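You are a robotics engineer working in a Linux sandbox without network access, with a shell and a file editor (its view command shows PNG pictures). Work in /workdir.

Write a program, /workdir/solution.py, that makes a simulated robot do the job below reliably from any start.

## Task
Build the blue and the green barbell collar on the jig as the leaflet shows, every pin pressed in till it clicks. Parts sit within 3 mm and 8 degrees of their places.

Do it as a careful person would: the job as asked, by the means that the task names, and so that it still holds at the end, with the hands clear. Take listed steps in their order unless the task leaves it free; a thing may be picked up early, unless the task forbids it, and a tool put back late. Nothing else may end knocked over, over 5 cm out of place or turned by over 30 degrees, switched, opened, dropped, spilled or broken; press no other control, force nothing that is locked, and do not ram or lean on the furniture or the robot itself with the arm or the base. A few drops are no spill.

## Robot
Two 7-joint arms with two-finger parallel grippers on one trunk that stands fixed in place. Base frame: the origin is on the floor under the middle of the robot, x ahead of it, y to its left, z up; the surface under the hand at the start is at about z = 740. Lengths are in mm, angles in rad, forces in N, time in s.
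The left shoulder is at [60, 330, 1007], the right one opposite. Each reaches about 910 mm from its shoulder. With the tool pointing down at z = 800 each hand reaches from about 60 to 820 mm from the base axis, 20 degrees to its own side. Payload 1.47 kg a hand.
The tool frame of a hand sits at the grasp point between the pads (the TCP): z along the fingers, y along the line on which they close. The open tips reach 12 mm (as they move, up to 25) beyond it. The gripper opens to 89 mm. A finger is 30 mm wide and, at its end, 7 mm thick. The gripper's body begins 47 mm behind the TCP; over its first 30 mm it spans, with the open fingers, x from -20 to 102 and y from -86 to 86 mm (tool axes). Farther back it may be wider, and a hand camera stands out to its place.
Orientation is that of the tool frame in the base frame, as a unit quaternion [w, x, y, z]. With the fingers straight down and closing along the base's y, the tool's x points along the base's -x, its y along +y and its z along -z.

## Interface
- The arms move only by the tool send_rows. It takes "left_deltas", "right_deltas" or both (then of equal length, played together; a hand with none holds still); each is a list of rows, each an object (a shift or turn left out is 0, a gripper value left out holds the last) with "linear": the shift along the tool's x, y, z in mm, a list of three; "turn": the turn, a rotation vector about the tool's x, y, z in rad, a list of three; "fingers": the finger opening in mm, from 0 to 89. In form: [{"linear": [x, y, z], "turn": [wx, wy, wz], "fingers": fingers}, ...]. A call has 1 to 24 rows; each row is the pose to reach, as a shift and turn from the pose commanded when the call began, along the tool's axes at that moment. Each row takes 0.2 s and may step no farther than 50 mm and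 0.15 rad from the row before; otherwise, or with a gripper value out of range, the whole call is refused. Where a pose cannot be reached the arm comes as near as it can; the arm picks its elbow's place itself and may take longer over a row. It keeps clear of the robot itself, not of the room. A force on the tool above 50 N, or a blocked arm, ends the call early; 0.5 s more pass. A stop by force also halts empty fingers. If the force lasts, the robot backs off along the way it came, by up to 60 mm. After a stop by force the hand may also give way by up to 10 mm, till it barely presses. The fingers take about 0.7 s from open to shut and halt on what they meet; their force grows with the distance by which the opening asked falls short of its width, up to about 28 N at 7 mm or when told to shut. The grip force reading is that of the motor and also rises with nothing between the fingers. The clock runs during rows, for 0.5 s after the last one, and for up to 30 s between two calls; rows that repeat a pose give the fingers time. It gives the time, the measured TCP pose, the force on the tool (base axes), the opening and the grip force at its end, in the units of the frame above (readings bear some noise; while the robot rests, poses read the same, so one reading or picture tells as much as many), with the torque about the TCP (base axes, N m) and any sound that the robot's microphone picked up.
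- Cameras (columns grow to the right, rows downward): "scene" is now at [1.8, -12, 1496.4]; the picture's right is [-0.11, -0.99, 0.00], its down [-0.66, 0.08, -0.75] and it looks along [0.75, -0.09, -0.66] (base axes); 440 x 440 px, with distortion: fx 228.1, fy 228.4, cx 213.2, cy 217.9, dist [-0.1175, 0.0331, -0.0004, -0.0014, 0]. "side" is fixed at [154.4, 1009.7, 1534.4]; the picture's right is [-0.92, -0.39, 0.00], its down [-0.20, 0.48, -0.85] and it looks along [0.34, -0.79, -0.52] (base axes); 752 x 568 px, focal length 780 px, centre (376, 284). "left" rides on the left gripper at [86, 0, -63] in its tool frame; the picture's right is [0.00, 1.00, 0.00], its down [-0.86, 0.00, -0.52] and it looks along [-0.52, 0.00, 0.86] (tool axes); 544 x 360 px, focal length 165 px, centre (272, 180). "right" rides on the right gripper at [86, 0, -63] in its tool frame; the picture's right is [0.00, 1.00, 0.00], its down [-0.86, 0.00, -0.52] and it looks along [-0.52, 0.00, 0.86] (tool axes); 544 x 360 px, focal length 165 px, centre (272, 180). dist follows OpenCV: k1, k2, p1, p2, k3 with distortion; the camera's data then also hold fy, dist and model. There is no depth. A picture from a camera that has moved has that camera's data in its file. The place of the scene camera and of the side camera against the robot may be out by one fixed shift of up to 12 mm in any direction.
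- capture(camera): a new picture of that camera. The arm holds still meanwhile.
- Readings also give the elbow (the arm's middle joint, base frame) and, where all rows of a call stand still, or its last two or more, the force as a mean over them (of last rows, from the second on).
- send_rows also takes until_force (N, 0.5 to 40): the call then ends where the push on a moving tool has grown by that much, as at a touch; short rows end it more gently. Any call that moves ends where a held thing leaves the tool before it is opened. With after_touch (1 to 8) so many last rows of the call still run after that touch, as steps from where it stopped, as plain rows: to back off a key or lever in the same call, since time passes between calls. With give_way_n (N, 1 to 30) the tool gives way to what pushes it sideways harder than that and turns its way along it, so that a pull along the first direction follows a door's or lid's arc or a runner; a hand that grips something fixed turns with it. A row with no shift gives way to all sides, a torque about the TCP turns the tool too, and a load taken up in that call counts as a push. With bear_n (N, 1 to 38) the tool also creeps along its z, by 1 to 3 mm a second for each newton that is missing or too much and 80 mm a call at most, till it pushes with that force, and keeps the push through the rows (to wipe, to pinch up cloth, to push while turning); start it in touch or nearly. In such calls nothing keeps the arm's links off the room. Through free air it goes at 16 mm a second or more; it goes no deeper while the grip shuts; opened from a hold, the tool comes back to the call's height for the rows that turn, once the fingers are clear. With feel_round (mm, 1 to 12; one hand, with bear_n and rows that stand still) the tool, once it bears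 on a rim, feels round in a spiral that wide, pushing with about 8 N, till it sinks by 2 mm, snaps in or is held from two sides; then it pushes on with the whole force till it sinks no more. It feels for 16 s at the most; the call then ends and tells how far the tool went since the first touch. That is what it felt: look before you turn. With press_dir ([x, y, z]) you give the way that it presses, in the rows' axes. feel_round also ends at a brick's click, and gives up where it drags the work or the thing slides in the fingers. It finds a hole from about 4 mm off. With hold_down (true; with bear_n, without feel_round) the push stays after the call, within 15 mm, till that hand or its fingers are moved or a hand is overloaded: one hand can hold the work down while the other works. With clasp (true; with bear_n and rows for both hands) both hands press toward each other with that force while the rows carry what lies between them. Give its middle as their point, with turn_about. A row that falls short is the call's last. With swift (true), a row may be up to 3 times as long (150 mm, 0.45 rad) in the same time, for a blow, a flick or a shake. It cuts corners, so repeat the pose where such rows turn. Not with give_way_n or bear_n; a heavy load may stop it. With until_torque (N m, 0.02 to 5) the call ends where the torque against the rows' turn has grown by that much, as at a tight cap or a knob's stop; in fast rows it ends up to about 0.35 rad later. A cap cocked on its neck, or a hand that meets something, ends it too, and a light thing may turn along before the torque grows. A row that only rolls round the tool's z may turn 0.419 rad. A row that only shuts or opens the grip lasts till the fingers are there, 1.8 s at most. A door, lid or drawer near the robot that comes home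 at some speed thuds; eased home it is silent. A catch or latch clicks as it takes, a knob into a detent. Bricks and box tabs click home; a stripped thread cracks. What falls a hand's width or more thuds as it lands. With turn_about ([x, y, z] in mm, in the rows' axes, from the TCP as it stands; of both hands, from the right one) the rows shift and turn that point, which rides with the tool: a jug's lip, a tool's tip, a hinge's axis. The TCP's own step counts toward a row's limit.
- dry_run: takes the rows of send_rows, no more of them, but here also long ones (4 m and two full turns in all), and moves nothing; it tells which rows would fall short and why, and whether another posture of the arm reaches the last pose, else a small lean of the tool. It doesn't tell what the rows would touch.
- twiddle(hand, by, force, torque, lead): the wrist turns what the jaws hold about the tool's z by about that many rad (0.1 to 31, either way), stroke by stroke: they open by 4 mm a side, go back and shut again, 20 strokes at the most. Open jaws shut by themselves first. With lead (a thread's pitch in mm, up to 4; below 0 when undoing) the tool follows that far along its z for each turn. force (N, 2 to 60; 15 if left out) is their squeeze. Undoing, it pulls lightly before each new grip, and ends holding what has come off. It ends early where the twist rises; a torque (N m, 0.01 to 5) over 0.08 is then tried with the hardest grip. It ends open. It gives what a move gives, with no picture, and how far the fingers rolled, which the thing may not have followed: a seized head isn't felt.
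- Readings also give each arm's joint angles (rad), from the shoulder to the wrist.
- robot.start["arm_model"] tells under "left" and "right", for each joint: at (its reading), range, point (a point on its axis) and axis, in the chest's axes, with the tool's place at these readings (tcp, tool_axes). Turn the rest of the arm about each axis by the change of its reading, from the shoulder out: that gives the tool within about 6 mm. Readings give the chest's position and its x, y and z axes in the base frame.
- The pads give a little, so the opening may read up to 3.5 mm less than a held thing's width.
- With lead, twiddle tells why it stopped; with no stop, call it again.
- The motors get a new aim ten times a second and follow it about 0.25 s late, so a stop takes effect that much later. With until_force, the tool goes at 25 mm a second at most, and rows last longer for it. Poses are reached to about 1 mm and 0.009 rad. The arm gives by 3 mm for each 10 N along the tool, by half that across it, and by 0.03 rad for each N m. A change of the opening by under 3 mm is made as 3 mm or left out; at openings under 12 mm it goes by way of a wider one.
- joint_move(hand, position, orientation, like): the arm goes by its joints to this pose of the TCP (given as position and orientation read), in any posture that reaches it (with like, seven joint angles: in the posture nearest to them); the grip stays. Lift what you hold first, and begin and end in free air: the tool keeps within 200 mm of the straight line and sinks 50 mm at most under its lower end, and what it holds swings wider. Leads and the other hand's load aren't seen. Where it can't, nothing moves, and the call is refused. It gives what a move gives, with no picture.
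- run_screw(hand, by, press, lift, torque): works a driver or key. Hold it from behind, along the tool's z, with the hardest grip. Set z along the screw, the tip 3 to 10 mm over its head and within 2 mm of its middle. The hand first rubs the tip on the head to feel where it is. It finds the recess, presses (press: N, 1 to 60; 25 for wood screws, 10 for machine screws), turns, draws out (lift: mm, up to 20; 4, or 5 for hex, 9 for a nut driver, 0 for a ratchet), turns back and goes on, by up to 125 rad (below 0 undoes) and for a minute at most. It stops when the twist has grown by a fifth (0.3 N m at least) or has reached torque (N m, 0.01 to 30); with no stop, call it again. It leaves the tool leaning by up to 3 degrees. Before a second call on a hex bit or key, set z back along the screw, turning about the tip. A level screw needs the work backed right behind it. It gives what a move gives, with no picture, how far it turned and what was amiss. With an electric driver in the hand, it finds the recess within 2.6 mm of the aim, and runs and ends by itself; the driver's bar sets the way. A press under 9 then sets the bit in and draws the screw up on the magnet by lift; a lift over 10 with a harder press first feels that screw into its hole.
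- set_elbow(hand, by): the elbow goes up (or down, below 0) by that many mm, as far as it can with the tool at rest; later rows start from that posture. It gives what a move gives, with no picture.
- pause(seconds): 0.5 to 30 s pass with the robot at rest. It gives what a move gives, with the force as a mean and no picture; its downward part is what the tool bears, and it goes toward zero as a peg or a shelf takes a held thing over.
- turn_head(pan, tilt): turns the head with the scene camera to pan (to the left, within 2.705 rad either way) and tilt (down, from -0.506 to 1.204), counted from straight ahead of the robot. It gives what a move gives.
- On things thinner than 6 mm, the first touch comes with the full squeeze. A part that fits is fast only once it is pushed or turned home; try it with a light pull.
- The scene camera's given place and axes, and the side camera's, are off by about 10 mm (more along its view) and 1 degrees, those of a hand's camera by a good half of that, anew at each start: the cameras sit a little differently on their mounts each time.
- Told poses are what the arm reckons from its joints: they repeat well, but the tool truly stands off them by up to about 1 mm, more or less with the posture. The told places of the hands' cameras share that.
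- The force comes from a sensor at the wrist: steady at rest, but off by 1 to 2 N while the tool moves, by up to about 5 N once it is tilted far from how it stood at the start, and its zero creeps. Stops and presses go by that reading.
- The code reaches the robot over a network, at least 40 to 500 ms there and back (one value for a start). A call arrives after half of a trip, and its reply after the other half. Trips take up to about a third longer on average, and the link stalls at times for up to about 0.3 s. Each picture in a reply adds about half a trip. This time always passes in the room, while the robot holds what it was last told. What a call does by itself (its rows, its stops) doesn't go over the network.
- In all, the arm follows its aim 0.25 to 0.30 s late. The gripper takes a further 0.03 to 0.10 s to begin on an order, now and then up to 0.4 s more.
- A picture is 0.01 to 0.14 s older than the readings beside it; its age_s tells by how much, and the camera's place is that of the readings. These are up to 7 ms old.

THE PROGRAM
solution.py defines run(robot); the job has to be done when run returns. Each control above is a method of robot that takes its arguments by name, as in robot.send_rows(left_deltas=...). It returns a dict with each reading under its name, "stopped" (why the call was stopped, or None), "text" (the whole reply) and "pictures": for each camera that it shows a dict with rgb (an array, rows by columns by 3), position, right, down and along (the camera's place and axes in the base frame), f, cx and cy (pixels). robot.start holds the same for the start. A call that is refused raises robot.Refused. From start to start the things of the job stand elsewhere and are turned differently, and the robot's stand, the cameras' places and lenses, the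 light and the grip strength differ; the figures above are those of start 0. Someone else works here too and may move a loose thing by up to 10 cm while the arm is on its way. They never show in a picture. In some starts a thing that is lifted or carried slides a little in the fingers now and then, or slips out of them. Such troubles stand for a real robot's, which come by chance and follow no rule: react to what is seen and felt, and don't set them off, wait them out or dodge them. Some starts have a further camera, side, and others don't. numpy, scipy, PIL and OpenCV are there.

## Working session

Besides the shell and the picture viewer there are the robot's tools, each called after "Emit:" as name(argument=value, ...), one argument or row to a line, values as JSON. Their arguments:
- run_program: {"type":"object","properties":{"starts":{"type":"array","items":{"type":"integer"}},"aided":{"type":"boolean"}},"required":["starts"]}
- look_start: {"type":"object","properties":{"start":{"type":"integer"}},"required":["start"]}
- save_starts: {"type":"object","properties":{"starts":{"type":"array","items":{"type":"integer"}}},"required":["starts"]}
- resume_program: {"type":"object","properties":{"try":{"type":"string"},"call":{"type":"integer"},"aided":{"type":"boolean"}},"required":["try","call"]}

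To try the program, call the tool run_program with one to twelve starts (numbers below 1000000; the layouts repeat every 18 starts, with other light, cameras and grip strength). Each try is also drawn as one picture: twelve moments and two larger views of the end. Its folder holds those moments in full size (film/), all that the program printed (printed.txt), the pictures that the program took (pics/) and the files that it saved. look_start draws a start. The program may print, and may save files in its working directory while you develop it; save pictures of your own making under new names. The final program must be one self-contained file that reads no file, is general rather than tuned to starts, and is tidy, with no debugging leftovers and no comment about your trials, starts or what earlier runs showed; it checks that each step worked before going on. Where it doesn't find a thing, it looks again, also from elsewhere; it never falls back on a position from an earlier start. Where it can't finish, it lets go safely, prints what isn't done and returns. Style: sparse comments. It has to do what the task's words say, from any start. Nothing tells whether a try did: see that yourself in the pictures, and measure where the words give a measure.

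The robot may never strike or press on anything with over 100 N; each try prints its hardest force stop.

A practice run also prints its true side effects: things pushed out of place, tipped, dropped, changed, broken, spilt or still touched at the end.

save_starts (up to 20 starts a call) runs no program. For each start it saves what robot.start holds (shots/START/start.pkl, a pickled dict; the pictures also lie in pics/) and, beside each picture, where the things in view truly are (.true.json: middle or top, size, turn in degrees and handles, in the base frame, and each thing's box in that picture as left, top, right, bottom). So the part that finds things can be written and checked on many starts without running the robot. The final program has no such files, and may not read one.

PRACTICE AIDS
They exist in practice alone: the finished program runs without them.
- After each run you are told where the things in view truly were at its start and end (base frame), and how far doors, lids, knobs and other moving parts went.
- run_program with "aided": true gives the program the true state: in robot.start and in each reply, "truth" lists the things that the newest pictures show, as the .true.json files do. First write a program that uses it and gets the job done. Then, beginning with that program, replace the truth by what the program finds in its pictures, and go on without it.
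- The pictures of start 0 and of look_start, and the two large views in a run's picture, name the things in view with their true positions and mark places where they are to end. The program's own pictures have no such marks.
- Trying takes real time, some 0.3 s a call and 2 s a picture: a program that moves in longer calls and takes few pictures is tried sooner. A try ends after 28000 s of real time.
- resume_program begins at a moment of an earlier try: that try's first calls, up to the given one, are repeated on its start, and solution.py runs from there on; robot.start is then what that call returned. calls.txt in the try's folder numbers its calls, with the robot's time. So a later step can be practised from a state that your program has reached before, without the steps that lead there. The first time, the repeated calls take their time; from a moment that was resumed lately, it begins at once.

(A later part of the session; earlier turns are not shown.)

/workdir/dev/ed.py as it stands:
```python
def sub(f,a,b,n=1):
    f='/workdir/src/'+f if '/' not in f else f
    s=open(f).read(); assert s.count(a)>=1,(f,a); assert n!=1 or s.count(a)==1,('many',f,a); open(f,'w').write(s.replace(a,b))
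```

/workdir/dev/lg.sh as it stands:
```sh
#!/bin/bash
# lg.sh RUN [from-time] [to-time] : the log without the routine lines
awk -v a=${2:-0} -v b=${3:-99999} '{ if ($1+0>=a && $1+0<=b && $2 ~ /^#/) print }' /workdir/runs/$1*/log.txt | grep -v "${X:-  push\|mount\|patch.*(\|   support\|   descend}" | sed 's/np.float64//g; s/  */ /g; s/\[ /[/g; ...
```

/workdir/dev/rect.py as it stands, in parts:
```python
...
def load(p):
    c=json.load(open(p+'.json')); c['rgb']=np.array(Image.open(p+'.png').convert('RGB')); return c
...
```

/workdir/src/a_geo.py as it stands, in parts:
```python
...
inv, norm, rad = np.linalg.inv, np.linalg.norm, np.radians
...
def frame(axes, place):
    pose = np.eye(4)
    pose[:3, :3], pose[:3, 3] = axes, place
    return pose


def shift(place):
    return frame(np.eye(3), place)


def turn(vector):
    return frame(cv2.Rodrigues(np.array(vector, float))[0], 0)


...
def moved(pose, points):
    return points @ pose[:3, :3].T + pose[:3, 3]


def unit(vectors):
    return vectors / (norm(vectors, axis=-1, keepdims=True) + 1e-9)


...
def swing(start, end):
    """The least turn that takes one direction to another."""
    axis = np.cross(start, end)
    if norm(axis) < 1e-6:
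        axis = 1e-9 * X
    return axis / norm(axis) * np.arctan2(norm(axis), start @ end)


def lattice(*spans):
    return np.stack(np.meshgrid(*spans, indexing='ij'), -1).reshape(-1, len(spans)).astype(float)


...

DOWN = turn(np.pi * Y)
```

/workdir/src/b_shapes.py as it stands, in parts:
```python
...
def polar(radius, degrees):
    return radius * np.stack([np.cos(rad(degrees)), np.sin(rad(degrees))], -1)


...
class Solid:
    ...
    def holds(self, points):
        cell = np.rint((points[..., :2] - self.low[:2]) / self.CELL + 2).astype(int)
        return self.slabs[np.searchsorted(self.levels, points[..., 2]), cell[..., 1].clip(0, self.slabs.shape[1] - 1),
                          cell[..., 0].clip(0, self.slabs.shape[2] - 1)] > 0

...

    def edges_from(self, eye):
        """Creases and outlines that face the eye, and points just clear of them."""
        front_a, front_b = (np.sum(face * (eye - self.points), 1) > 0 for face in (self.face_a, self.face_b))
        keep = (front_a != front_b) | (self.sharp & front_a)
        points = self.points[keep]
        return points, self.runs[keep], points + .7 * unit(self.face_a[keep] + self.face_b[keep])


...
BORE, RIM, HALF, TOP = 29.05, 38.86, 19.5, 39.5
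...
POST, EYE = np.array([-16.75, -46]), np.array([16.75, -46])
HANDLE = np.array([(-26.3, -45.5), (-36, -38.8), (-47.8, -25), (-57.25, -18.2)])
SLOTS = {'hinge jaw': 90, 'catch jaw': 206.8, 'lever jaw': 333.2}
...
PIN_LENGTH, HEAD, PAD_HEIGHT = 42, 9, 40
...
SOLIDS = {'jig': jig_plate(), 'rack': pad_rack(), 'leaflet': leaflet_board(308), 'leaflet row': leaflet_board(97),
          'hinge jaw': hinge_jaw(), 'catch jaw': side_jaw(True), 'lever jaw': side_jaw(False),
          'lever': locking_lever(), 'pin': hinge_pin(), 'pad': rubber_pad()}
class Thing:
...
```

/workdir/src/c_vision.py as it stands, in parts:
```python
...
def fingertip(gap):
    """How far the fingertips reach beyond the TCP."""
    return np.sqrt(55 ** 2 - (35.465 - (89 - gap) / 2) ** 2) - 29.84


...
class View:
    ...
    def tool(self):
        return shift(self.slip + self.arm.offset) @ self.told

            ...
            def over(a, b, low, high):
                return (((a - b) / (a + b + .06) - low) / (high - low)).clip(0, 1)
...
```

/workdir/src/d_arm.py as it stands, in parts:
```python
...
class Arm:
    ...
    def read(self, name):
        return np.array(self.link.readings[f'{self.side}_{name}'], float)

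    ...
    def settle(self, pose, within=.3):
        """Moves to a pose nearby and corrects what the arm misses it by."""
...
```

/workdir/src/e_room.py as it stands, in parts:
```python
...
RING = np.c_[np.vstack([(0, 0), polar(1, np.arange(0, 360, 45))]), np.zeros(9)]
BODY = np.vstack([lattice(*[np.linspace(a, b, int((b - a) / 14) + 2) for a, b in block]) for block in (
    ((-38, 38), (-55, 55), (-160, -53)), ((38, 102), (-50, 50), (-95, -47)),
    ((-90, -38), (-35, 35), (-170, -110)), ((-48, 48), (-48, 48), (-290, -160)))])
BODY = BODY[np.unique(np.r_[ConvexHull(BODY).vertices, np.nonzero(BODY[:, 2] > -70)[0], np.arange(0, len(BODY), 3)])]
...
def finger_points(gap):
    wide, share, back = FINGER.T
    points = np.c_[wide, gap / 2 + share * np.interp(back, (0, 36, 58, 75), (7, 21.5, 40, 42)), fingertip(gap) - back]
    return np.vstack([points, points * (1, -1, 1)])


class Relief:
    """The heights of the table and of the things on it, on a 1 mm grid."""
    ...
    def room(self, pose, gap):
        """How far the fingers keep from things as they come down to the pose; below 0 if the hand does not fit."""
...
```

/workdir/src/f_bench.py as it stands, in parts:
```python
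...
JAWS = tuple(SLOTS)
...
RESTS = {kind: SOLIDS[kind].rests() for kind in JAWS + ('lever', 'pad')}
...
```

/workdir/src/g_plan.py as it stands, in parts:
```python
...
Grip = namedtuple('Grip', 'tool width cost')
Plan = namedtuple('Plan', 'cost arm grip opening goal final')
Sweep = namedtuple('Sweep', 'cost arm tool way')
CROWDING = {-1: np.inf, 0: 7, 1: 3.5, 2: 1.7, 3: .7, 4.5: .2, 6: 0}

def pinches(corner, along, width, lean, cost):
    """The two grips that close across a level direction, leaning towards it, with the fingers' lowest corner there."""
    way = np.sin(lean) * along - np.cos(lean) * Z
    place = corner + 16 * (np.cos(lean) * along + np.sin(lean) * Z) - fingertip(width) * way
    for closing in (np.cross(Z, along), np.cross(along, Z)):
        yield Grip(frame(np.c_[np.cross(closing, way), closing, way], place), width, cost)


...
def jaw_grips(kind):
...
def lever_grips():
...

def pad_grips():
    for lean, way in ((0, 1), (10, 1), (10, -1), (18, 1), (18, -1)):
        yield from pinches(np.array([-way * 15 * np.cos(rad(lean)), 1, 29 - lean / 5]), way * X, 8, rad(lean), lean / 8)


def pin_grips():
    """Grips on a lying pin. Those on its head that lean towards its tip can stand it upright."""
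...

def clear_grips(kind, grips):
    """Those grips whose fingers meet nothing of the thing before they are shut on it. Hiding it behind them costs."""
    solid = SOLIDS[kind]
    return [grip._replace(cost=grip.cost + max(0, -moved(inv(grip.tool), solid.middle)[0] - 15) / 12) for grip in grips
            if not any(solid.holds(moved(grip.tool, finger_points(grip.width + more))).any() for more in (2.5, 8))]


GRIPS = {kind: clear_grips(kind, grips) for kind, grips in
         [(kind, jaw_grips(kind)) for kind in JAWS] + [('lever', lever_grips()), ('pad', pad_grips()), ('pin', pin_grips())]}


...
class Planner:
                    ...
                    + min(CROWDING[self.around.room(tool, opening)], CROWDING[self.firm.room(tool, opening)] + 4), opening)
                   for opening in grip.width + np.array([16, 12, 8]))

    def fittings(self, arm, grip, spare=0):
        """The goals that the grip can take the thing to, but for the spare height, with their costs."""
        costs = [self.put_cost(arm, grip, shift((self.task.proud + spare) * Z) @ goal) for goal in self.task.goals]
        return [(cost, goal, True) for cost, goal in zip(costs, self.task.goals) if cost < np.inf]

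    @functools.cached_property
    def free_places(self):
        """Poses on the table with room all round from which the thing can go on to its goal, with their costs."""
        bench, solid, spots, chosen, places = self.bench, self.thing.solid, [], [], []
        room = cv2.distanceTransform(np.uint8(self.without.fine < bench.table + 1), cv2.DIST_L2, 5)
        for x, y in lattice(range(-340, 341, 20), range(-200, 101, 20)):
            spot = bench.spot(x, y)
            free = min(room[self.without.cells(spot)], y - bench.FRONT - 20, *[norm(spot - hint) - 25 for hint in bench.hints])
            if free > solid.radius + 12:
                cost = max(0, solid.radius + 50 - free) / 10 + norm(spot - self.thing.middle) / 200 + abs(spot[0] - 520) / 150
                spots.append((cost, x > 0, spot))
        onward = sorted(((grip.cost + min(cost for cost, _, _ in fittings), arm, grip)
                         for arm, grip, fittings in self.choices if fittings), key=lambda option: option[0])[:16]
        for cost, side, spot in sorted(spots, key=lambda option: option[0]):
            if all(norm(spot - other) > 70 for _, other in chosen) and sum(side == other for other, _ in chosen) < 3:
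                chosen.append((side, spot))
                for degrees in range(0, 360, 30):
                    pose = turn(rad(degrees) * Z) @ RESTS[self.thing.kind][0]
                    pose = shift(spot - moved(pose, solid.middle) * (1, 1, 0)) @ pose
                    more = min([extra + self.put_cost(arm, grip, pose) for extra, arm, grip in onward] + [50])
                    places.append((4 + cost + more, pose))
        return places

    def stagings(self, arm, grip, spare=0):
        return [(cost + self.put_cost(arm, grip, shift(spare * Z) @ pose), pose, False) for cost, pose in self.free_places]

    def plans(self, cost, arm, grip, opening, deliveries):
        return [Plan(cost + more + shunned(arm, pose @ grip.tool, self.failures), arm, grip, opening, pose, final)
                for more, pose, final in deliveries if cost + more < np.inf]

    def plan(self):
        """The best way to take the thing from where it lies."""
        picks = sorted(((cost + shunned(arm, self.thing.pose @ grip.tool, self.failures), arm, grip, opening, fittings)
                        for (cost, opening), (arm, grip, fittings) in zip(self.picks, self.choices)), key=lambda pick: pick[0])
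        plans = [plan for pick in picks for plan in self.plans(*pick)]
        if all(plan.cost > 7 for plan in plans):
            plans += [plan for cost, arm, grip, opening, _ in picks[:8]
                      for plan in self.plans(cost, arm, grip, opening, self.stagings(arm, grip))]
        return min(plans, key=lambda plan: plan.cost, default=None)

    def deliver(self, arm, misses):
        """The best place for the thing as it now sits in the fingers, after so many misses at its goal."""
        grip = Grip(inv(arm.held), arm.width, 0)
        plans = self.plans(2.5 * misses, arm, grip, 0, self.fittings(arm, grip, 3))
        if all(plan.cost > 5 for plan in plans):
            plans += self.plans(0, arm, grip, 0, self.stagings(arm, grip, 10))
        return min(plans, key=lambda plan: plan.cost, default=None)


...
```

View /workdir/v/a.png

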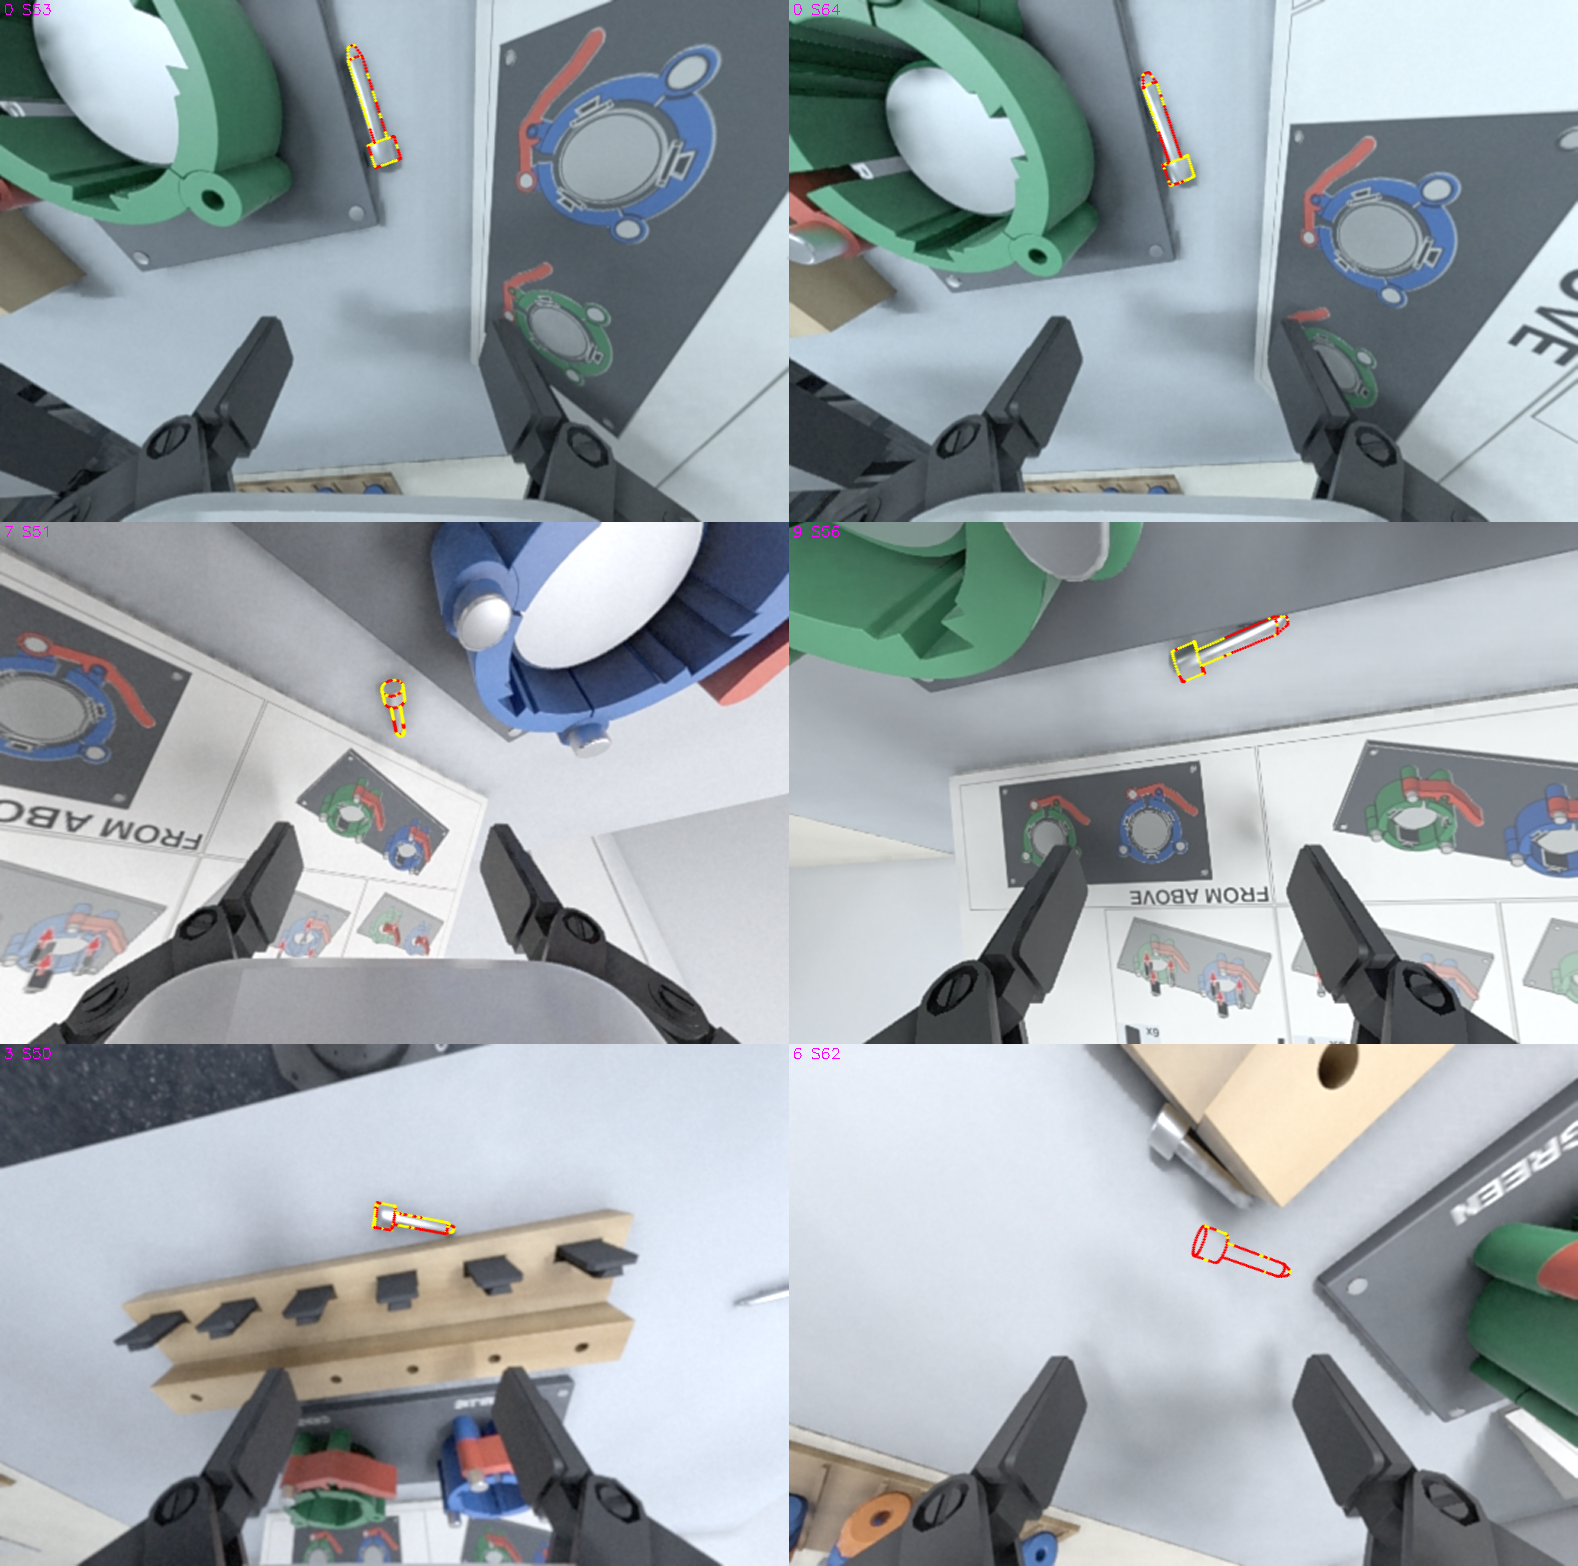

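```bash
cd /workdir; W=260 X="  push\|mount\|patch.*(\|   support\|   base\|probe\|inspect" dev/lg.sh 019_start6 1195 1345 | head -30; sed -n '975,992p' runs/019_start6/calls.txt | cut -c1-200; echo; W=120 X="  push\|mount\|patch.*(\|   support\|   base\|probe\|inspect\|descend\|   dry\|(0\.[0-6].*(0\.[0-6].*(" dev/lg.sh 019_start3 1270 2700 | grep -v swept | awk '{ if ($3=="pin") print $1,$3,$(NF-3),$(NF-2),$NF; else print }' | head -70
```

```text
1207 #917 pin [390.1 -252.6 743.4] [(1.5), (1.06), (0.84)] [395.3 -247.5 745.] S55
1207 #917 pin [390.1 -252.6 743.4] [(0.19), (0.55), (0.55)] [412.1 -254.1 745.] S56
1207 #917 SWEEP right 14.7 [88.9 -23.8 0.]
1225 #928 descend [0.5 0.7 -2.]
1231 #932 swept 92.0 0.1 S57
1248 #944 pin [469.4 -285.2 741.7] [(0.34), (0.74), (0.47)] [442.4 -254.5 745.] S58
1265 #957 glints [(0.7, ([446., -253.])), (0.62, ([418., -251.])), (0.52, ([692., -229.])), (0.39, ([658., -223.])), (0.38, ([842., -203.])), (0.38, ([390., -249.])), (0.65, ([506., -181.])), (0.62, ([506., -43.])), (0.59, ([628., -229.]))]
1280 #967 pin [446.1 -252.6 743.4] [(1.23), (1.1), (0.92)] [425.2 -247.2 745.] S59
1280 #967 pin [446.1 -252.6 743.4] [(0.36), (0.25), (-0.11)] [450.4 -243.9 745.] S60
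1293 #977 pin [425.2 -247.2 745.] [(1.34), (1.17), (0.62)] [425.4 -249.3 745.] S61
1293 #977 pin [425.2 -247.2 745.] [(0.29), (0.11), (0.34)] [459.2 -259.9 745.] S62
1293 #977 SWEEP right 15.3 [56. 0. 0.]
1309 #988 > stops so far: 1, the hardest at 50 N | stopped in row 5 (right hand): the force on the tool passed its limit at 50 N (the readings are from after the stop); the commanded pose is now the measured one
1309 #988 SETBACK stopped in row 5 (right hand): the force on the tool passed its limit at 50 N (the readings are from after the stop); the commanded pose is now the measured one
1312 #989 > stops so far: 1, the hardest at 50 N
1312 #989 SWEEP right 15.6 [56. 0. 0.]
1316 #991 > stops so far: 1, the hardest at 50 N
1321 #992 > stops so far: 1, the hardest at 50 N
1322 #993 > stops so far: 1, the hardest at 50 N
1323 #994 > stops so far: 1, the hardest at 50 N
1324 #995 > stops so far: 1, the hardest at 50 N
1325 #996 > stops so far: 1, the hardest at 50 N
1326 #997 > stops so far: 1, the hardest at 50 N
1327 #998 > stops so far: 1, the hardest at 50 N
1328 #999 > stops so far: 1, the hardest at 50 N
1329 #1000 > stops so far: 1, the hardest at 50 N
1331 #1001 > stops so far: 1, the hardest at 50 N
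1331 #1001 descend [0.3 -1.1 -1.2]
1332 #1002 > stops so far: 1, the hardest at 50 N
1332 #1003 > stops so far: 1, the hardest at 50 N
975 1291.6 s send_rows
976 1292.8 s send_rows
977 1292.9 s capture
978 1297.0 s dry_run
979 1297.9 s send_rows
980 1300.5 s send_rows
981 1301.3 s send_rows
982 1302.3 s send_rows
983 1303.7 s send_rows
984 1304.7 s send_rows
985 1305.7 s send_rows
986 1306.7 s send_rows
987 1307.7 s send_rows
988 1309.3 s send_rows
989 1311.5 s send_rows
990 1315.1 s dry_run
991 1316.0 s send_rows
992 1321.0 s send_rows

1279 pin [361.6 27.7 S49
1279 pin [358.2 26.4 S50
1279 #828 SWEEP left 15.32 [8.3 -30.9 0.]
1329 pin [364.9 26.9 S52
1342 pin [364.6 26.8 S54
1342 pin [360.5 22.3 S55
1342 #864 SWEEP right 15.82 [8.3 -30.9 0.]
1388 pin [358.5 14.7 S57
1388 #889 SWEEP left 14.87 [8.3 -30.9 0.]
1435 pin [361.3 22.4 S60
1435 pin [366.7 19.9 S61
1449 pin [363.6 22.3 S62
1449 pin [355.1 45.8 S63
1449 #926 SWEEP right 15.89 [-0. 32. 0.]
1497 pin [365.8 45.3 S65
1497 #955 SWEEP right 16.55 [8.3 -30.9 0.]
1536 pin [363.6 55.6 S68
1556 pin [363.7 44.8 S70
1556 pin [358.5 22.3 S71
1556 #992 SWEEP right 15.84 [-0. 32. 0.]
1608 pin [364. 67.9 S73
1608 pin [366.9 45. S74
1608 #1022 SWEEP right 15.85 [8.3 -30.9 0.]
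1662 pin [363.8 67.3 S76
1662 pin [358.3 35.8 S77
1676 pin [364.1 67.7 S78
1676 pin [360. 34.3 S79
1676 #1062 SWEEP right 15.91 [-0. 32. 0.]
1732 pin [364.3 90.5 S81
1732 pin [367. 68. S82
1732 #1094 SWEEP right 15.88 [8.3 -30.9 0.]
1785 pin [363.6 90.4 S84
1785 pin [368.1 67.5 S85
1799 pin [363.9 90.6 S86
1799 pin [365.8 86.6 S87
1799 #1133 SWEEP right 16.06 [0. -32. 0.]
1856 pin [365. 90.2 S89
1856 pin [359.2 50.9 S90
1870 pin [363.7 90.3 S91
1870 pin [363.6 77.4 S92
1870 #1174 SWEEP left 16.46 [8.3 -30.9 0.]
1908 pin [364.6 90.4 S94
1908 pin [315.7 88.3 S95
1922 pin [364.5 90.7 S96
1922 pin [368.6 69.2 S97
1922 #1208 SWEEP left 16.7 [8.3 -30.9 0.]
1964 pin [364.5 90.8 S99
1964 pin [367. 68.2 S100
1978 pin [363.9 90.3 S101
1978 pin [365.9 86.4 S102
1978 #1243 SWEEP right 17.5 [-0.1 76. 0.]
2032 pin [370.2 157.3 S104
2032 #1274 PLAN pin of the green catch jaw left 6.03 False opening 27.8 lean 24.0 24.0
2046 #1279 relocate pin 0.53 158 [370.4 156.2 745.5] S106
2059 #1288 grip pin gap 11.6 width 11.8 miss [1. -0.7 -1.3] [1.2 -0.5 1.5]
2060 #1289 deliver 5.83 False
2074 #1295 put down -0.1
2089 pin [534.9 214.6 S107
2089 pin [530.6 189.8 S108
2089 #1309 PLAN pin of the green catch jaw left 0.85 True opening 27.8 lean 24.0 60.0
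2099 #1314 relocate pin 0.65 130 [534.9 215.3 745.5] S109
2109 #1320 grip pin gap 11.6 width 11.8 miss [-0.5 0.3 -1.2] [1.3 -0.9 2.1]
2110 #1321 deliver 0.85 True
2157 #1353 touch [0.5 -0.4 16.3]
2175 #1365 > heard: snap
2178 #1367 pressed -0.42 1
2178 #1367 TASK 13 pin of the green lever jaw
2191 pin [441.8 257.1 S111
2191 #1378 PLAN pin of the green lever jaw left 2.28 True opening 27.8 lean 47.0 37.0
2201 #1383 relocate pin 0.71 151 [440.7 257.6 745.5] S113
```

```bash
cd /workdir; export W=190 X="  push\|mount\|patch.*(\|   support"; dev/lg.sh 019_start2 235 320; echo; dev/lg.sh 019_start0 222 275; echo; dev/lg.sh 019_start9 320 375; echo; dev/lg.sh 019_start6 1520 1640 | grep -v "stops so"
```

```text
 238 #167 relocate hinge jaw 0.89 374 [487.4 -223.1 757.2] S3
 250 #175 descend [0.1 0.3 0.1]
 252 #176 grip hinge jaw gap 14.4 width 13.98 miss [0.1 0.3 -0.7] [0.3 -0.2 0.7]
 253 #177 deliver 0.0 True
 259 #183 inspect hinge jaw anchor 0.85 304 [-0.1 -0.7 0.2] held 0.82 243 1 [-0.2 -0.2 -0.6] [0.1 -0.4 -1.] S4
 272 #193 seat 4.48 [0.2 0.4 4.5] [-0.1 -0.7 0.4]
 272 #193 SETBACK it does not go down into its place
 274 #194 deliver 2.5 True
 277 #198 inspect hinge jaw anchor 0.85 309 [-0.1 -1. -0.] held 0.86 244 1 [-0. 0. -0.1] [0.1 -0.1 -0.1] S5
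 290 #208 seat 3.1 [0.8 -0.1 3.1] [-0.7 -0.7 -0.2]
 290 #208 SETBACK it does not go down into its place
 292 #209 deliver 5.0 True
 294 #213 inspect hinge jaw anchor 0.87 309 [0.1 -0.8 0.1] held 0.82 244 1 [-0. -0. 0.] [-0.1 -0.1 0.2] S6
 308 #223 seat 0.44 [0.4 0.1 0.4] [0.6 -0.7 0.7]
 312 #227 placed 0.87 339 0.94 [-0. -0.6 0.6] [0.5 0. -0.] S7
 312 #227 TASK 2 catch jaw of the blue collar

 226 #166 relocate hinge jaw 0.86 381 [643.3 -250.1 756.8] S3
 234 #172 descend [0.1 -0.1 0.1]
 236 #173 grip hinge jaw gap 0.0 width 13.98 miss [0.1 -0.1 0.2] [0. 0.1 0.1]
 237 #174 SETBACK the fingers did not get the hinge jaw
 259 #190 PLAN hinge jaw of the green collar right 0.82 True opening 29.98 lean 0.0 0.0
 270 #195 relocate hinge jaw 0.91 368 [638.8 -311.9 756.8] S4

 325 #236 relocate catch jaw 0.86 370 [586. -250.2 759.7] S9
 334 #243 descend [0. -0.5 0.6]
 335 #244 grip catch jaw gap 14.4 width 13.98 miss [-0.1 -0.6 0.5] [-0.2 0.8 0.1]
 336 #245 deliver 0.0 True
 343 #251 inspect catch jaw anchor 0.66 1394 [0.3 0.4 0.2] held 0.94 209 1 [0.8 -0.3 -0.8] [-0.8 -0.1 0.6] S10
 350 #256 SETBACK it met something on the way down
 352 #257 deliver 2.5 True
 355 #261 inspect catch jaw anchor 0.71 1386 [0.3 0.6 0.4] held 0.93 208 1 [0.2 -0. -0.2] [0. 0.2 0.] S11
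 369 #271 seat 1.68 [-0.6 1. 1.7] [1.8 3.6 -0.6]
 373 #275 placed 0.85 362 1.04 [0.2 0.4 0.8] [-0.1 -0.2 -0.2] S12
 373 #275 TASK 4 lever jaw of the blue collar

1528 #1161 descend [-0.2 0.2 -0.6]
1530 #1162 grip pad gap 8.0 width 8 miss [-0.2 0.2 -0.6] [-0.1 1.1 -0.2]
1531 #1163 deliver 0.0 True
1542 #1170 base ((0.8238341968911918), 193) [-0. 0. 0.1] [0.1 0. 0.2]
1542 #1170 inspect pad anchor 0.78 1086 [0.3 -0.4 -0.] held 0.64 104 1 [0.2 0.5 0.2] [-0.5 0. 0.3] S77
1548 #1175 probe [0. 0.] 39.62 [-0.5 -2.2 39.6] [0.1 1.2 -0.3]
1554 #1181 probe [0. 1.] 39.51 [0.5 0.8 39.5] [-0.2 1.4 0.]
1560 #1187 probe [0. -1.] 37.41 [0.2 -1.7 37.4] [0.1 1.4 -0.8]
1566 #1193 probe [1.8 0.] 39.52 [1.9 -1.5 39.5] [0. 1.3 -0.2]
1572 #1199 probe [-1.8 0.] 39.62 [-1.1 -1.5 39.6] [0.3 1.6 0.1]
1577 #1204 probe [1.8 1.] 39.52 [2. -0. 39.5] [0.1 1.3 -0.2]
1584 #1210 probe [1.8 -1.] 39.32 [1.7 -1.8 39.3] [0.1 1.3 -0.1]
1590 #1216 probe [-1.8 1.] 39.32 [-1.8 0. 39.3] [-0.1 1.4 0.2]
1593 #1219 probe [-1.8 -1.] 39.42 [-1.5 -1.6 39.4] [0.1 1.4 0.1]
1596 #1222 probe [3.6 0.] 39.42 [3.9 -1. 39.4] [0.1 1.3 -0.1]
1600 #1226 probe [-3.6 0.] 39.12 [-3.6 -0.5 39.1] [-0.3 1.6 0.8]
1601 #1227 SETBACK it does not find its way in
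1603 #1228 deliver 2.5 True
1607 #1233 base ((0.7849462365591398), 186) [-0.1 -0.2 0.2] [0.1 0. 0.]
1607 #1233 inspect pad anchor 0.78 1085 [0.3 -0. 0.3] held 0.57 101 1 [-0.1 0. -0.3] [-0.2 0. 0.2] S78
1614 #1238 probe [0. 0.] 15.28 [-0.1 -0.3 15.3] [-0.1 1.6 0.]
1624 #1248 touch [0.3 -0. -0.6]
1625 #1249 pressed -0.64 0
1627 #1253 pad shows 0.29 372 S79
1627 #1253 TASK 16 pad of the blue lever jaw
1634 #1258 PLAN pad of the blue lever jaw right 0.0 True opening 24 lean 0.0 0.0
1640 #1262 relocate pad 0.72 124 [387.5 -79.8 759.4] S80
```

```bash
cd /workdir; python - <<'E'
exec(open('/workdir/dev/lib.py').read())
import re
for k,r in RESTS.items(): print(k,[(-p[2,:3]).round(2).tolist() for p in r],[round(moved(p,SOLIDS[k].middle)[2],1) for p in r])
for s in range(10):
    st=pickle.load(open(f'runs/019_start{s}/states.pkl','rb')); a=pickle.loads(st[0]); J=inv(a['jig'])
    f=lambda h:[tuple(moved(J,x)[:2].round().astype(int).tolist()) for x in h]
    print(s,a['jig'][:2,3].round(),'start',f(a['hints']))
    if 8 in st: print('      later',f(pickle.loads(st[8])['hints']))
E
```

```text
hinge jaw [[-0.0, -0.0, -1.0], [-0.0, 1.0, -0.0], [-0.0, -1.0, -0.0], [-0.0, -0.0, 1.0], [-0.99, -0.13, -0.0], [0.99, -0.13, -0.0]] [np.float64(16.9), np.float64(11.9), np.float64(14.4), np.float64(22.6), np.float64(45.1), np.float64(45.1)]
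catch jaw [[-0.0, -0.0, -1.0], [-0.95, -0.32, -0.0], [0.9, 0.44, 0.0], [-0.0, -0.0, 1.0], [-0.35, -0.25, 0.9]] [np.float64(19.6), np.float64(10.4), np.float64(14.2), np.float64(19.9), np.float64(22.0)]
lever jaw [[-0.0, -0.0, -1.0], [0.95, -0.32, -0.0], [-0.9, 0.44, 0.0], [-0.0, -0.0, 1.0]] [np.float64(19.3), np.float64(10.5), np.float64(14.0), np.float64(20.2)]
lever [[-0.0, -0.0, -1.0], [-0.0, -0.0, 1.0], [0.3, 0.95, -0.0], [-0.59, -0.8, 0.0], [0.03, -1.0, -0.0], [0.99, -0.13, -0.0]] [np.float64(9.7), np.float64(9.7), np.float64(13.7), np.float64(14.2), np.float64(15.9), np.float64(43.1)]
pad [[-0.0, -0.0, -1.0], [-0.0, -1.0, -0.0], [-0.0, 1.0, -0.0], [-0.0, -0.0, 1.0]] [np.float64(20.0), np.float64(3.3), np.float64(4.7), np.float64(20.0)]
pin [[-0.99, -0.0, -0.1]] [np.float64(5.6)]
0 [675.  -3.] start [(-347, 137), (-291, -127), (-249, -215), (1, -220), (61, -238), (271, 127)]
      later [(63, -238), (3, -222), (-351, 139), (-293, -127), (-251, -215), (149, -127), (271, 127), (108, 72)]
1 [ 675. -103.] start [(162, -12), (-342, 2), (156, -146), (120, -226), (-56, 80), (-188, -14), (-104, -114)]
      later [(-342, 0), (156, -146), (162, -12), (120, -226), (-108, -114), (-56, 80), (-346, 28), (158, 174)]
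2 [625.  48.] start [(-346, -23), (-218, -198), (238, -62), (172, 66), (-90, 82), (282, -148), (-92, -90), (-338, 99)]
3 [576.  -3.] start [(278, -60), (-180, -238), (-28, -216), (-102, -108), (-190, -126), (-262, -134), (150, -132)]
      later [(278, -60), (-180, -238), (-102, -110), (-28, -216), (-190, -126), (-262, -136), (-76, -98), (216, 146)]
4 [575. -54.] start [(382, -183), (-188, -214), (300, -175), (-90, 96), (204, -206), (-22, 82), (218, 20)]
5 [ 626. -103.] start [(-165, -187), (-105, -246), (98, -106), (268, 75), (179, -157), (212, 71), (220, 23)]
      later [(-105, -246), (100, -108), (-165, -187), (266, 75), (212, 71), (179, -157), (192, 51), (-131, -258)]
6 [ 576. -103.] start [(-244, -246), (-200, 22), (-132, -100), (-350, -60), (-208, -96), (116, 126)]
      later [(-244, -248), (-202, 22), (-350, -62), (-130, -100), (-210, -96), (116, 118), (-272, -246), (150, -186)]
7 [676.  -5.] start [(-43, -242), (233, -239), (-189, -205), (-340, 109), (-243, 155), (152, 51), (-66, 80), (217, 147)]
      later [(-43, -242), (233, -239), (-189, -205), (-241, 159), (152, 51), (-66, 78), (217, 145), (205, -245)]
8 [ 576. -102.] start [(-152, -80), (-332, -244), (-98, -92), (-58, -238), (-34, -100), (-318, 18), (64, 78), (322, -116)]
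9 [675.  -3.] start [(88, -108), (-332, 42), (120, -114), (-26, -220), (-192, -72), (288, -70), (28, 74), (64, -92)]
      later [(84, -106), (-334, 42), (-192, -72), (120, -114), (-24, -218), (28, 74), (148, -124), (-308, 54)]
```

```bash
cd /workdir; cat dev/ed.py; python - <<'E'
import sys; sys.path.insert(0,'dev')
from ed import sub
f='src/g_plan.py'
sub(f,"Sweep = namedtuple('Sweep', 'cost arm tool way')\n","Sweep = namedtuple('Sweep', 'cost arm tool way')\n")
sub(f,'''def pad_grips():
    for lean, way in ((0, 1), (10, 1), (10, -1), (18, 1), (18, -1)):
        yield from pinches(np.array([-way * 15 * np.cos(rad(lean)), 1, 29 - lean / 5]), way * X, 8, rad(lean), lean / 8)
''','''def face_grips(points, height):
    """Grips on the upper and the lower face around these points, for a part that has fallen over."""
    for point, degrees, aside, closing in itertools.product(points, range(0, 360, 20), (0, 8, -8), (Z, -Z)):
        way = np.r_[polar(1, degrees), 0]
        along = np.cross(closing, way)
        place = np.r_[point, height / 2] + (6 - fingertip(height)) * way + aside * along
        yield Grip(frame(np.c_[along, closing, way], place), height, 1 + abs(aside) / 6)


def pad_grips():
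    """Grips on the faces of a standing pad, and on the edges of a lying one's plate or dovetail."""
    for lean, way in ((0, 1), (10, 1), (10, -1), (18, 1), (18, -1)):
        yield from pinches(np.array([-way * 15 * np.cos(rad(lean)), 1, 29 - lean / 5]), way * X, 8, rad(lean), lean / 8)
    for side, width, low in ((1, 12, 3.8), (-1, 20, 1.2)):
        lying = frame(np.array([X, -side * Z, side * Y]), (4 - side) * Z)
        for lean, z in ((0, 35), (0, 46), (24, 37), (30, 37), (50, 33), (56, 32)):
            for grip in pinches(np.array([0, -side * z, low]), side * Y, width, rad(lean), 1 + (lean < 20)):
                yield grip._replace(tool=inv(lying) @ grip.tool)


def both_ends(grips, height):
    mirror = frame(np.diag([1, 1, -1]), height * Z)
    return [each for grip in grips for each in (grip, grip._replace(tool=mirror @ grip.tool @ np.diag([1, -1, 1, 1])))]
''')
sub(f,'''def clear_grips(kind, grips):
    """Those grips whose fingers meet nothing of the thing before they are shut on it. Hiding it behind them costs."""
    solid = SOLIDS[kind]
    return [grip._replace(cost=grip.cost + max(0, -moved(inv(grip.tool), solid.middle)[0] - 15) / 12) for grip in grips
            if not any(solid.holds(moved(grip.tool, finger_points(grip.width + more))).any() for more in (2.5, 8))]


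GRIPS = {kind: clear_grips(kind, grips) for kind, grips in
         [(kind, jaw_grips(kind)) for kind in JAWS] + [('lever', lever_grips()), ('pad', pad_grips()), ('pin', pin_grips())]}
''','''@functools.cache
def grips_on(kind):
    """The grips whose fingers meet nothing of the part before they are shut on it. Hiding it behind them costs."""
    solid = SOLIDS[kind]
    if kind in JAWS:
        grips = both_ends(jaw_grips(kind), TOP) + [*face_grips(polar(34, SLOTS[kind] + np.r_[-45:46:15]), TOP)]
    elif kind == 'lever':
        grips = both_ends(lever_grips(), HALF) + [*face_grips([EYE, (0, -49), POST - (0, 7), *HANDLE], HALF)]
    else:
        grips = both_ends(pad_grips(), PAD_HEIGHT) if kind == 'pad' else pin_grips()
    return [grip._replace(cost=grip.cost + max(0, -moved(inv(grip.tool), solid.middle)[0] - 15) / 12) for grip in grips
            if moved(inv(grip.tool), solid.hull)[:, 2].min() > -28
            and not any(solid.holds(moved(grip.tool, finger_points(grip.width + more))).any() for more in (2.5, 8))]


def turns_needed(kind, down):
    """How often a part that rests with gravity in this direction of its frame has to be turned over."""
    upright = 1 if kind == 'pin' else abs(down[..., 2]) if kind == 'pad' else -down[..., 2]
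    return 1 * (upright < .9) + (upright < -.9)


@functools.cache
def tumbles(kind):
    """For each direction of gravity in SPHERE, the one at which the part comes to rest."""
    return SOLIDS[kind].settle(SPHERE)


def releases(kind, grip):
    """The best poses, with their costs, in which to let go of a part over the origin.

    One that the hand cannot stand upright is let go tilted, so that it tips over."""
    solid, options = SOLIDS[kind], []
    hand = moved(grip.tool, np.vstack([finger_points(grip.width + 9), (BODY + 7 * RING[:, None]).reshape(-1, 3)]))
    for pose in RESTS[kind]:
        if not turns_needed(kind, -pose[2, :3]) and (pose @ grip.tool)[2, 2] < -.45:
            options.append((0, pose))
    for lean, degrees in [] if options else [(0, 0), *lattice(rad([20, 35, 45, 55, 60, 65]), range(0, 360, 30))]:
        down = grip.tool[:3, :3] @ np.r_[polar(np.sin(lean), degrees), np.cos(lean)]
        depth, ends = (solid.hull @ down).max(), tumbles(kind)[SPHERE @ down > np.cos(.2)]
        drop = max(0, (hand @ down).max() + .5 - depth)
        if drop < 7:
            cost = 12 * turns_needed(kind, ends).max() + 6 * np.arccos((ends @ down).clip(-1, 1)).max() + drop / 2 + 2 * lean
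            options.append((cost, shift((depth + drop) * Z) @ turn(swing(down, -Z))))
    return [(cost, shift(moved(pose, solid.middle) * (-1, -1, 0)) @ pose)
            for cost, pose in sorted(options, key=lambda option: option[0])[:2]]
''')
f='src/b_shapes.py'
sub(f,'''    def edges_from(self, eye):''','''    def settle(self, downs):
        """The directions of gravity at which it comes to rest when it is let go at these."""
        arms = self.hull - self.middle
        for step in np.linspace(.06, .005, 70):
            lowest = arms[(downs @ arms.T).argmax(1)]
            downs = unit(downs - step * unit(lowest - downs * np.sum(lowest * downs, 1, keepdims=True)))
        return downs

    def edges_from(self, eye):''')
f='src/a_geo.py'
sub(f,'''DOWN = turn(np.pi * Y)
''','''def directions(count):
    """That many unit vectors, spread evenly."""
    z, angle = np.linspace(-1, 1, count), 2.39996 * np.arange(count)
    return np.c_[np.sqrt(1 - z * z) * np.cos(angle), np.sqrt(1 - z * z) * np.sin(angle), z]


DOWN, SPHERE = turn(np.pi * Y), directions(1500)
''')
E
cat > /tmp/t1.py <<'E'
exec(open('/workdir/dev/lib.py').read())
for kind in JAWS+('lever','pad','pin'):
    t0=time.time(); G=grips_on(kind); print(kind,len(G),'%.1f s'%(time.time()-t0))
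    if kind!='pin':
        e=tumbles(kind); R=np.array([-p[2,:3] for p in RESTS[kind]]); print('  share',np.bincount((e@R.T).argmax(1),minlength=len(R))/1500, 'far',np.mean((e@R.T).max(1)<.95))
    for rest in RESTS[kind]:
        pose=shift((600,0,740))@rest; rel=Relief(np.full(Relief.SIZE,740,np.float32),[Thing(kind,'',pose)]); t0=time.time()
        ok=[g for g in G if (pose@g.tool)[2,2]<-.4 and max(rel.room(pose@g.tool,g.width+o) for o in (16,))>=0]
        best=sorted(((g.cost+c,k,g,p) for k,g in enumerate(ok) for c,p in releases(kind,g)[:1]),key=lambda x:x[0])
        print('  ',(-rest[2,:3]).round(1),len(ok),[('%.1f'%c,'w%d'%g.width,'pick%d'%np.degrees(np.arccos(-(pose@g.tool)[2,2])),'put%d'%np.degrees(np.arccos(-(p@g.tool)[2,2])),'tilt%d'%np.degrees(np.arccos(p[2,2]))) for c,k,g,p in best[0:7:3]],'%.1f s'%(time.time()-t0))
E
python /tmp/t1.py 2>&1 | tr -d "'"
```

```text
def sub(f,a,b,n=1):
    f='/workdir/src/'+f if '/' not in f else f
    s=open(f).read(); assert s.count(a)>=1,(f,a); assert n!=1 or s.count(a)==1,('many',f,a); open(f,'w').write(s.replace(a,b))
hinge jaw 928 0.2 s
  share [0.17 0.41 0.3  0.12 0.   0.  ] far 0.043333333333333335
   [-0. -0. -1.] 172 [(0.0, w13, pick0, put0, tilt0), (0.5, w13, pick0, put0, tilt0), (0.7, w14, pick7, put7, tilt0)] 0.3 s
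   [-0.  1. -0.] 86 [(5.9, w39, pick50, put65, tilt25), (7.0, w39, pick29, put65, tilt25), (7.2, w39, pick49, put65, tilt25)] 0.6 s
   [-0. -1. -0.] 184 [(5.9, w39, pick50, put65, tilt25), (5.9, w39, pick49, put65, tilt25), (5.9, w39, pick30, put65, tilt25)] 1.3 s
   [-0. -0.  1.] 168 [(16.9, w13, pick0, put64, tilt115), (17.3, w13, pick0, put64, tilt115), (17.3, w13, pick0, put64, tilt115)] 1.2 s
   [-1.  -0.1 -0. ] 157 [(5.9, w39, pick47, put65, tilt25), (5.9, w39, pick47, put65, tilt25), (5.9, w39, pick27, put65, tilt25)] 1.1 s
   [ 1.  -0.1 -0. ] 157 [(5.9, w39, pick47, put65, tilt25), (5.9, w39, pick47, put65, tilt25), (5.9, w39, pick27, put65, tilt25)] 1.1 s
catch jaw 858 0.2 s
  share [0.14 0.38 0.34 0.14 0.  ] far 0.05266666666666667
   [-0. -0. -1.] 132 [(0.0, w13, pick0, put0, tilt0), (0.5, w13, pick0, put0, tilt0), (0.7, w14, pick7, put7, tilt0)] 0.2 s
   [-0.9 -0.3 -0. ] 99 [(7.3, w39, pick38, put65, tilt38), (8.6, w39, pick38, put65, tilt38), (10.6, w39, pick58, put55, tilt44)] 0.7 s
   [0.9 0.4 0. ] 160 [(5.9, w39, pick46, put65, tilt25), (6.3, w39, pick46, put59, tilt30), (6.9, w39, pick53, put59, tilt30)] 1.1 s
   [-0. -0.  1.] 114 [(16.9, w13, pick0, put65, tilt114), (17.5, w13, pick0, put64, tilt115), (17.6, w14, pick7, put65, tilt114)] 0.8 s
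   [-0.4 -0.2  0.9] 66 [(17.5, w13, pick25, put64, tilt115), (17.6, w14, pick25, put65, tilt114), (18.0, w14, pick28, put65, tilt114)] 0.4 s
lever jaw 890 0.2 s
  share [0.15 0.41 0.33 0.12] far 0.042666666666666665
   [-0. -0. -1.] 162 [(0.0, w13, pick0, put0, tilt0), (0.5, w13, pick0, put0, tilt0), (0.7, w14, pick8, put8, tilt0)] 0.3 s
   [ 0.9 -0.3 -0. ] 99 [(7.2, w39, pick41, put65, tilt25), (8.6, w39, pick38, put65, tilt38), (10.6, w39, pick58, put55, tilt44)] 0.7 s
   [-0.9  0.4  0. ] 160 [(5.9, w39, pick46, put65, tilt25), (6.3, w39, pick46, put59, tilt30), (6.9, w39, pick53, put59, tilt30)] 1.1 s
   [-0. -0.  1.] 116 [(16.9, w13, pick0, put64, tilt115), (17.5, w13, pick0, put64, tilt115), (17.6, w14, pick7, put65, tilt114)] 0.7 s
lever 880 0.2 s
  share [0.26 0.26 0.22 0.17 0.09 0.  ] far 0.10133333333333333
   [-0. -0. -1.] 158 [(0.2, w9, pick0, put0, tilt0), (1.1, w9, pick7, put7, tilt0), (1.6, w9, pick7, put7, tilt0)] 0.3 s
   [-0. -0.  1.] 158 [(17.4, w9, pick0, put54, tilt125), (18.4, w9, pick7, put54, tilt124), (18.6, w9, pick8, put54, tilt124)] 1.0 s
   [ 0.3  1.  -0. ] 126 [(5.9, w19, pick32, put65, tilt25), (5.9, w19, pick52, put65, tilt25), (5.9, w19, pick47, put65, tilt25)] 0.9 s
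   [-0.6 -0.8  0. ] 87 [(5.9, w19, pick13, put65, tilt25), (5.9, w19, pick33, put65, tilt25), (6.1, w19, pick33, put65, tilt25)] 0.6 s
   [ 0. -1. -0.] 122 [(5.9, w19, pick8, put65, tilt25), (5.9, w19, pick48, put65, tilt25), (5.9, w19, pick28, put65, tilt25)] 0.9 s
   [ 1.  -0.1 -0. ] 187 [(3.8, w9, pick63, put29, tilt0), (4.5, w9, pick57, put37, tilt0), (5.9, w19, pick12, put65, tilt25)] 1.2 s
pad 68 0.0 s
  share [0.02 0.4  0.56 0.02] far 0.434
   [-0. -0. -1.] 20 [(0.0, w8, pick0, put0, tilt0), (1.0, w12, pick39, put39, tilt0), (1.0, w12, pick33, put33, tilt0)] 0.0 s
   [-0. -1. -0.] 20 [(1.0, w12, pick29, put59, tilt0), (1.0, w12, pick29, put59, tilt180), (1.0, w12, pick56, put33, tilt0)] 0.1 s
   [-0.  1. -0.] 20 [(1.0, w20, pick29, put60, tilt0), (1.0, w20, pick29, put60, tilt180), (1.0, w20, pick56, put34, tilt0)] 0.1 s
   [-0. -0.  1.] 20 [(0.0, w8, pick0, put0, tilt180), (1.0, w12, pick39, put39, tilt180), (1.0, w12, pick33, put33, tilt180)] 0.0 s
pin 48 0.0 s
   [-1.  -0.  -0.1] 44 [(0.0, w11, pick23, put23, tilt84), (0.5, w11, pick19, put19, tilt84), (0.5, w11, pick19, put19, tilt84)] 0.1 s
```

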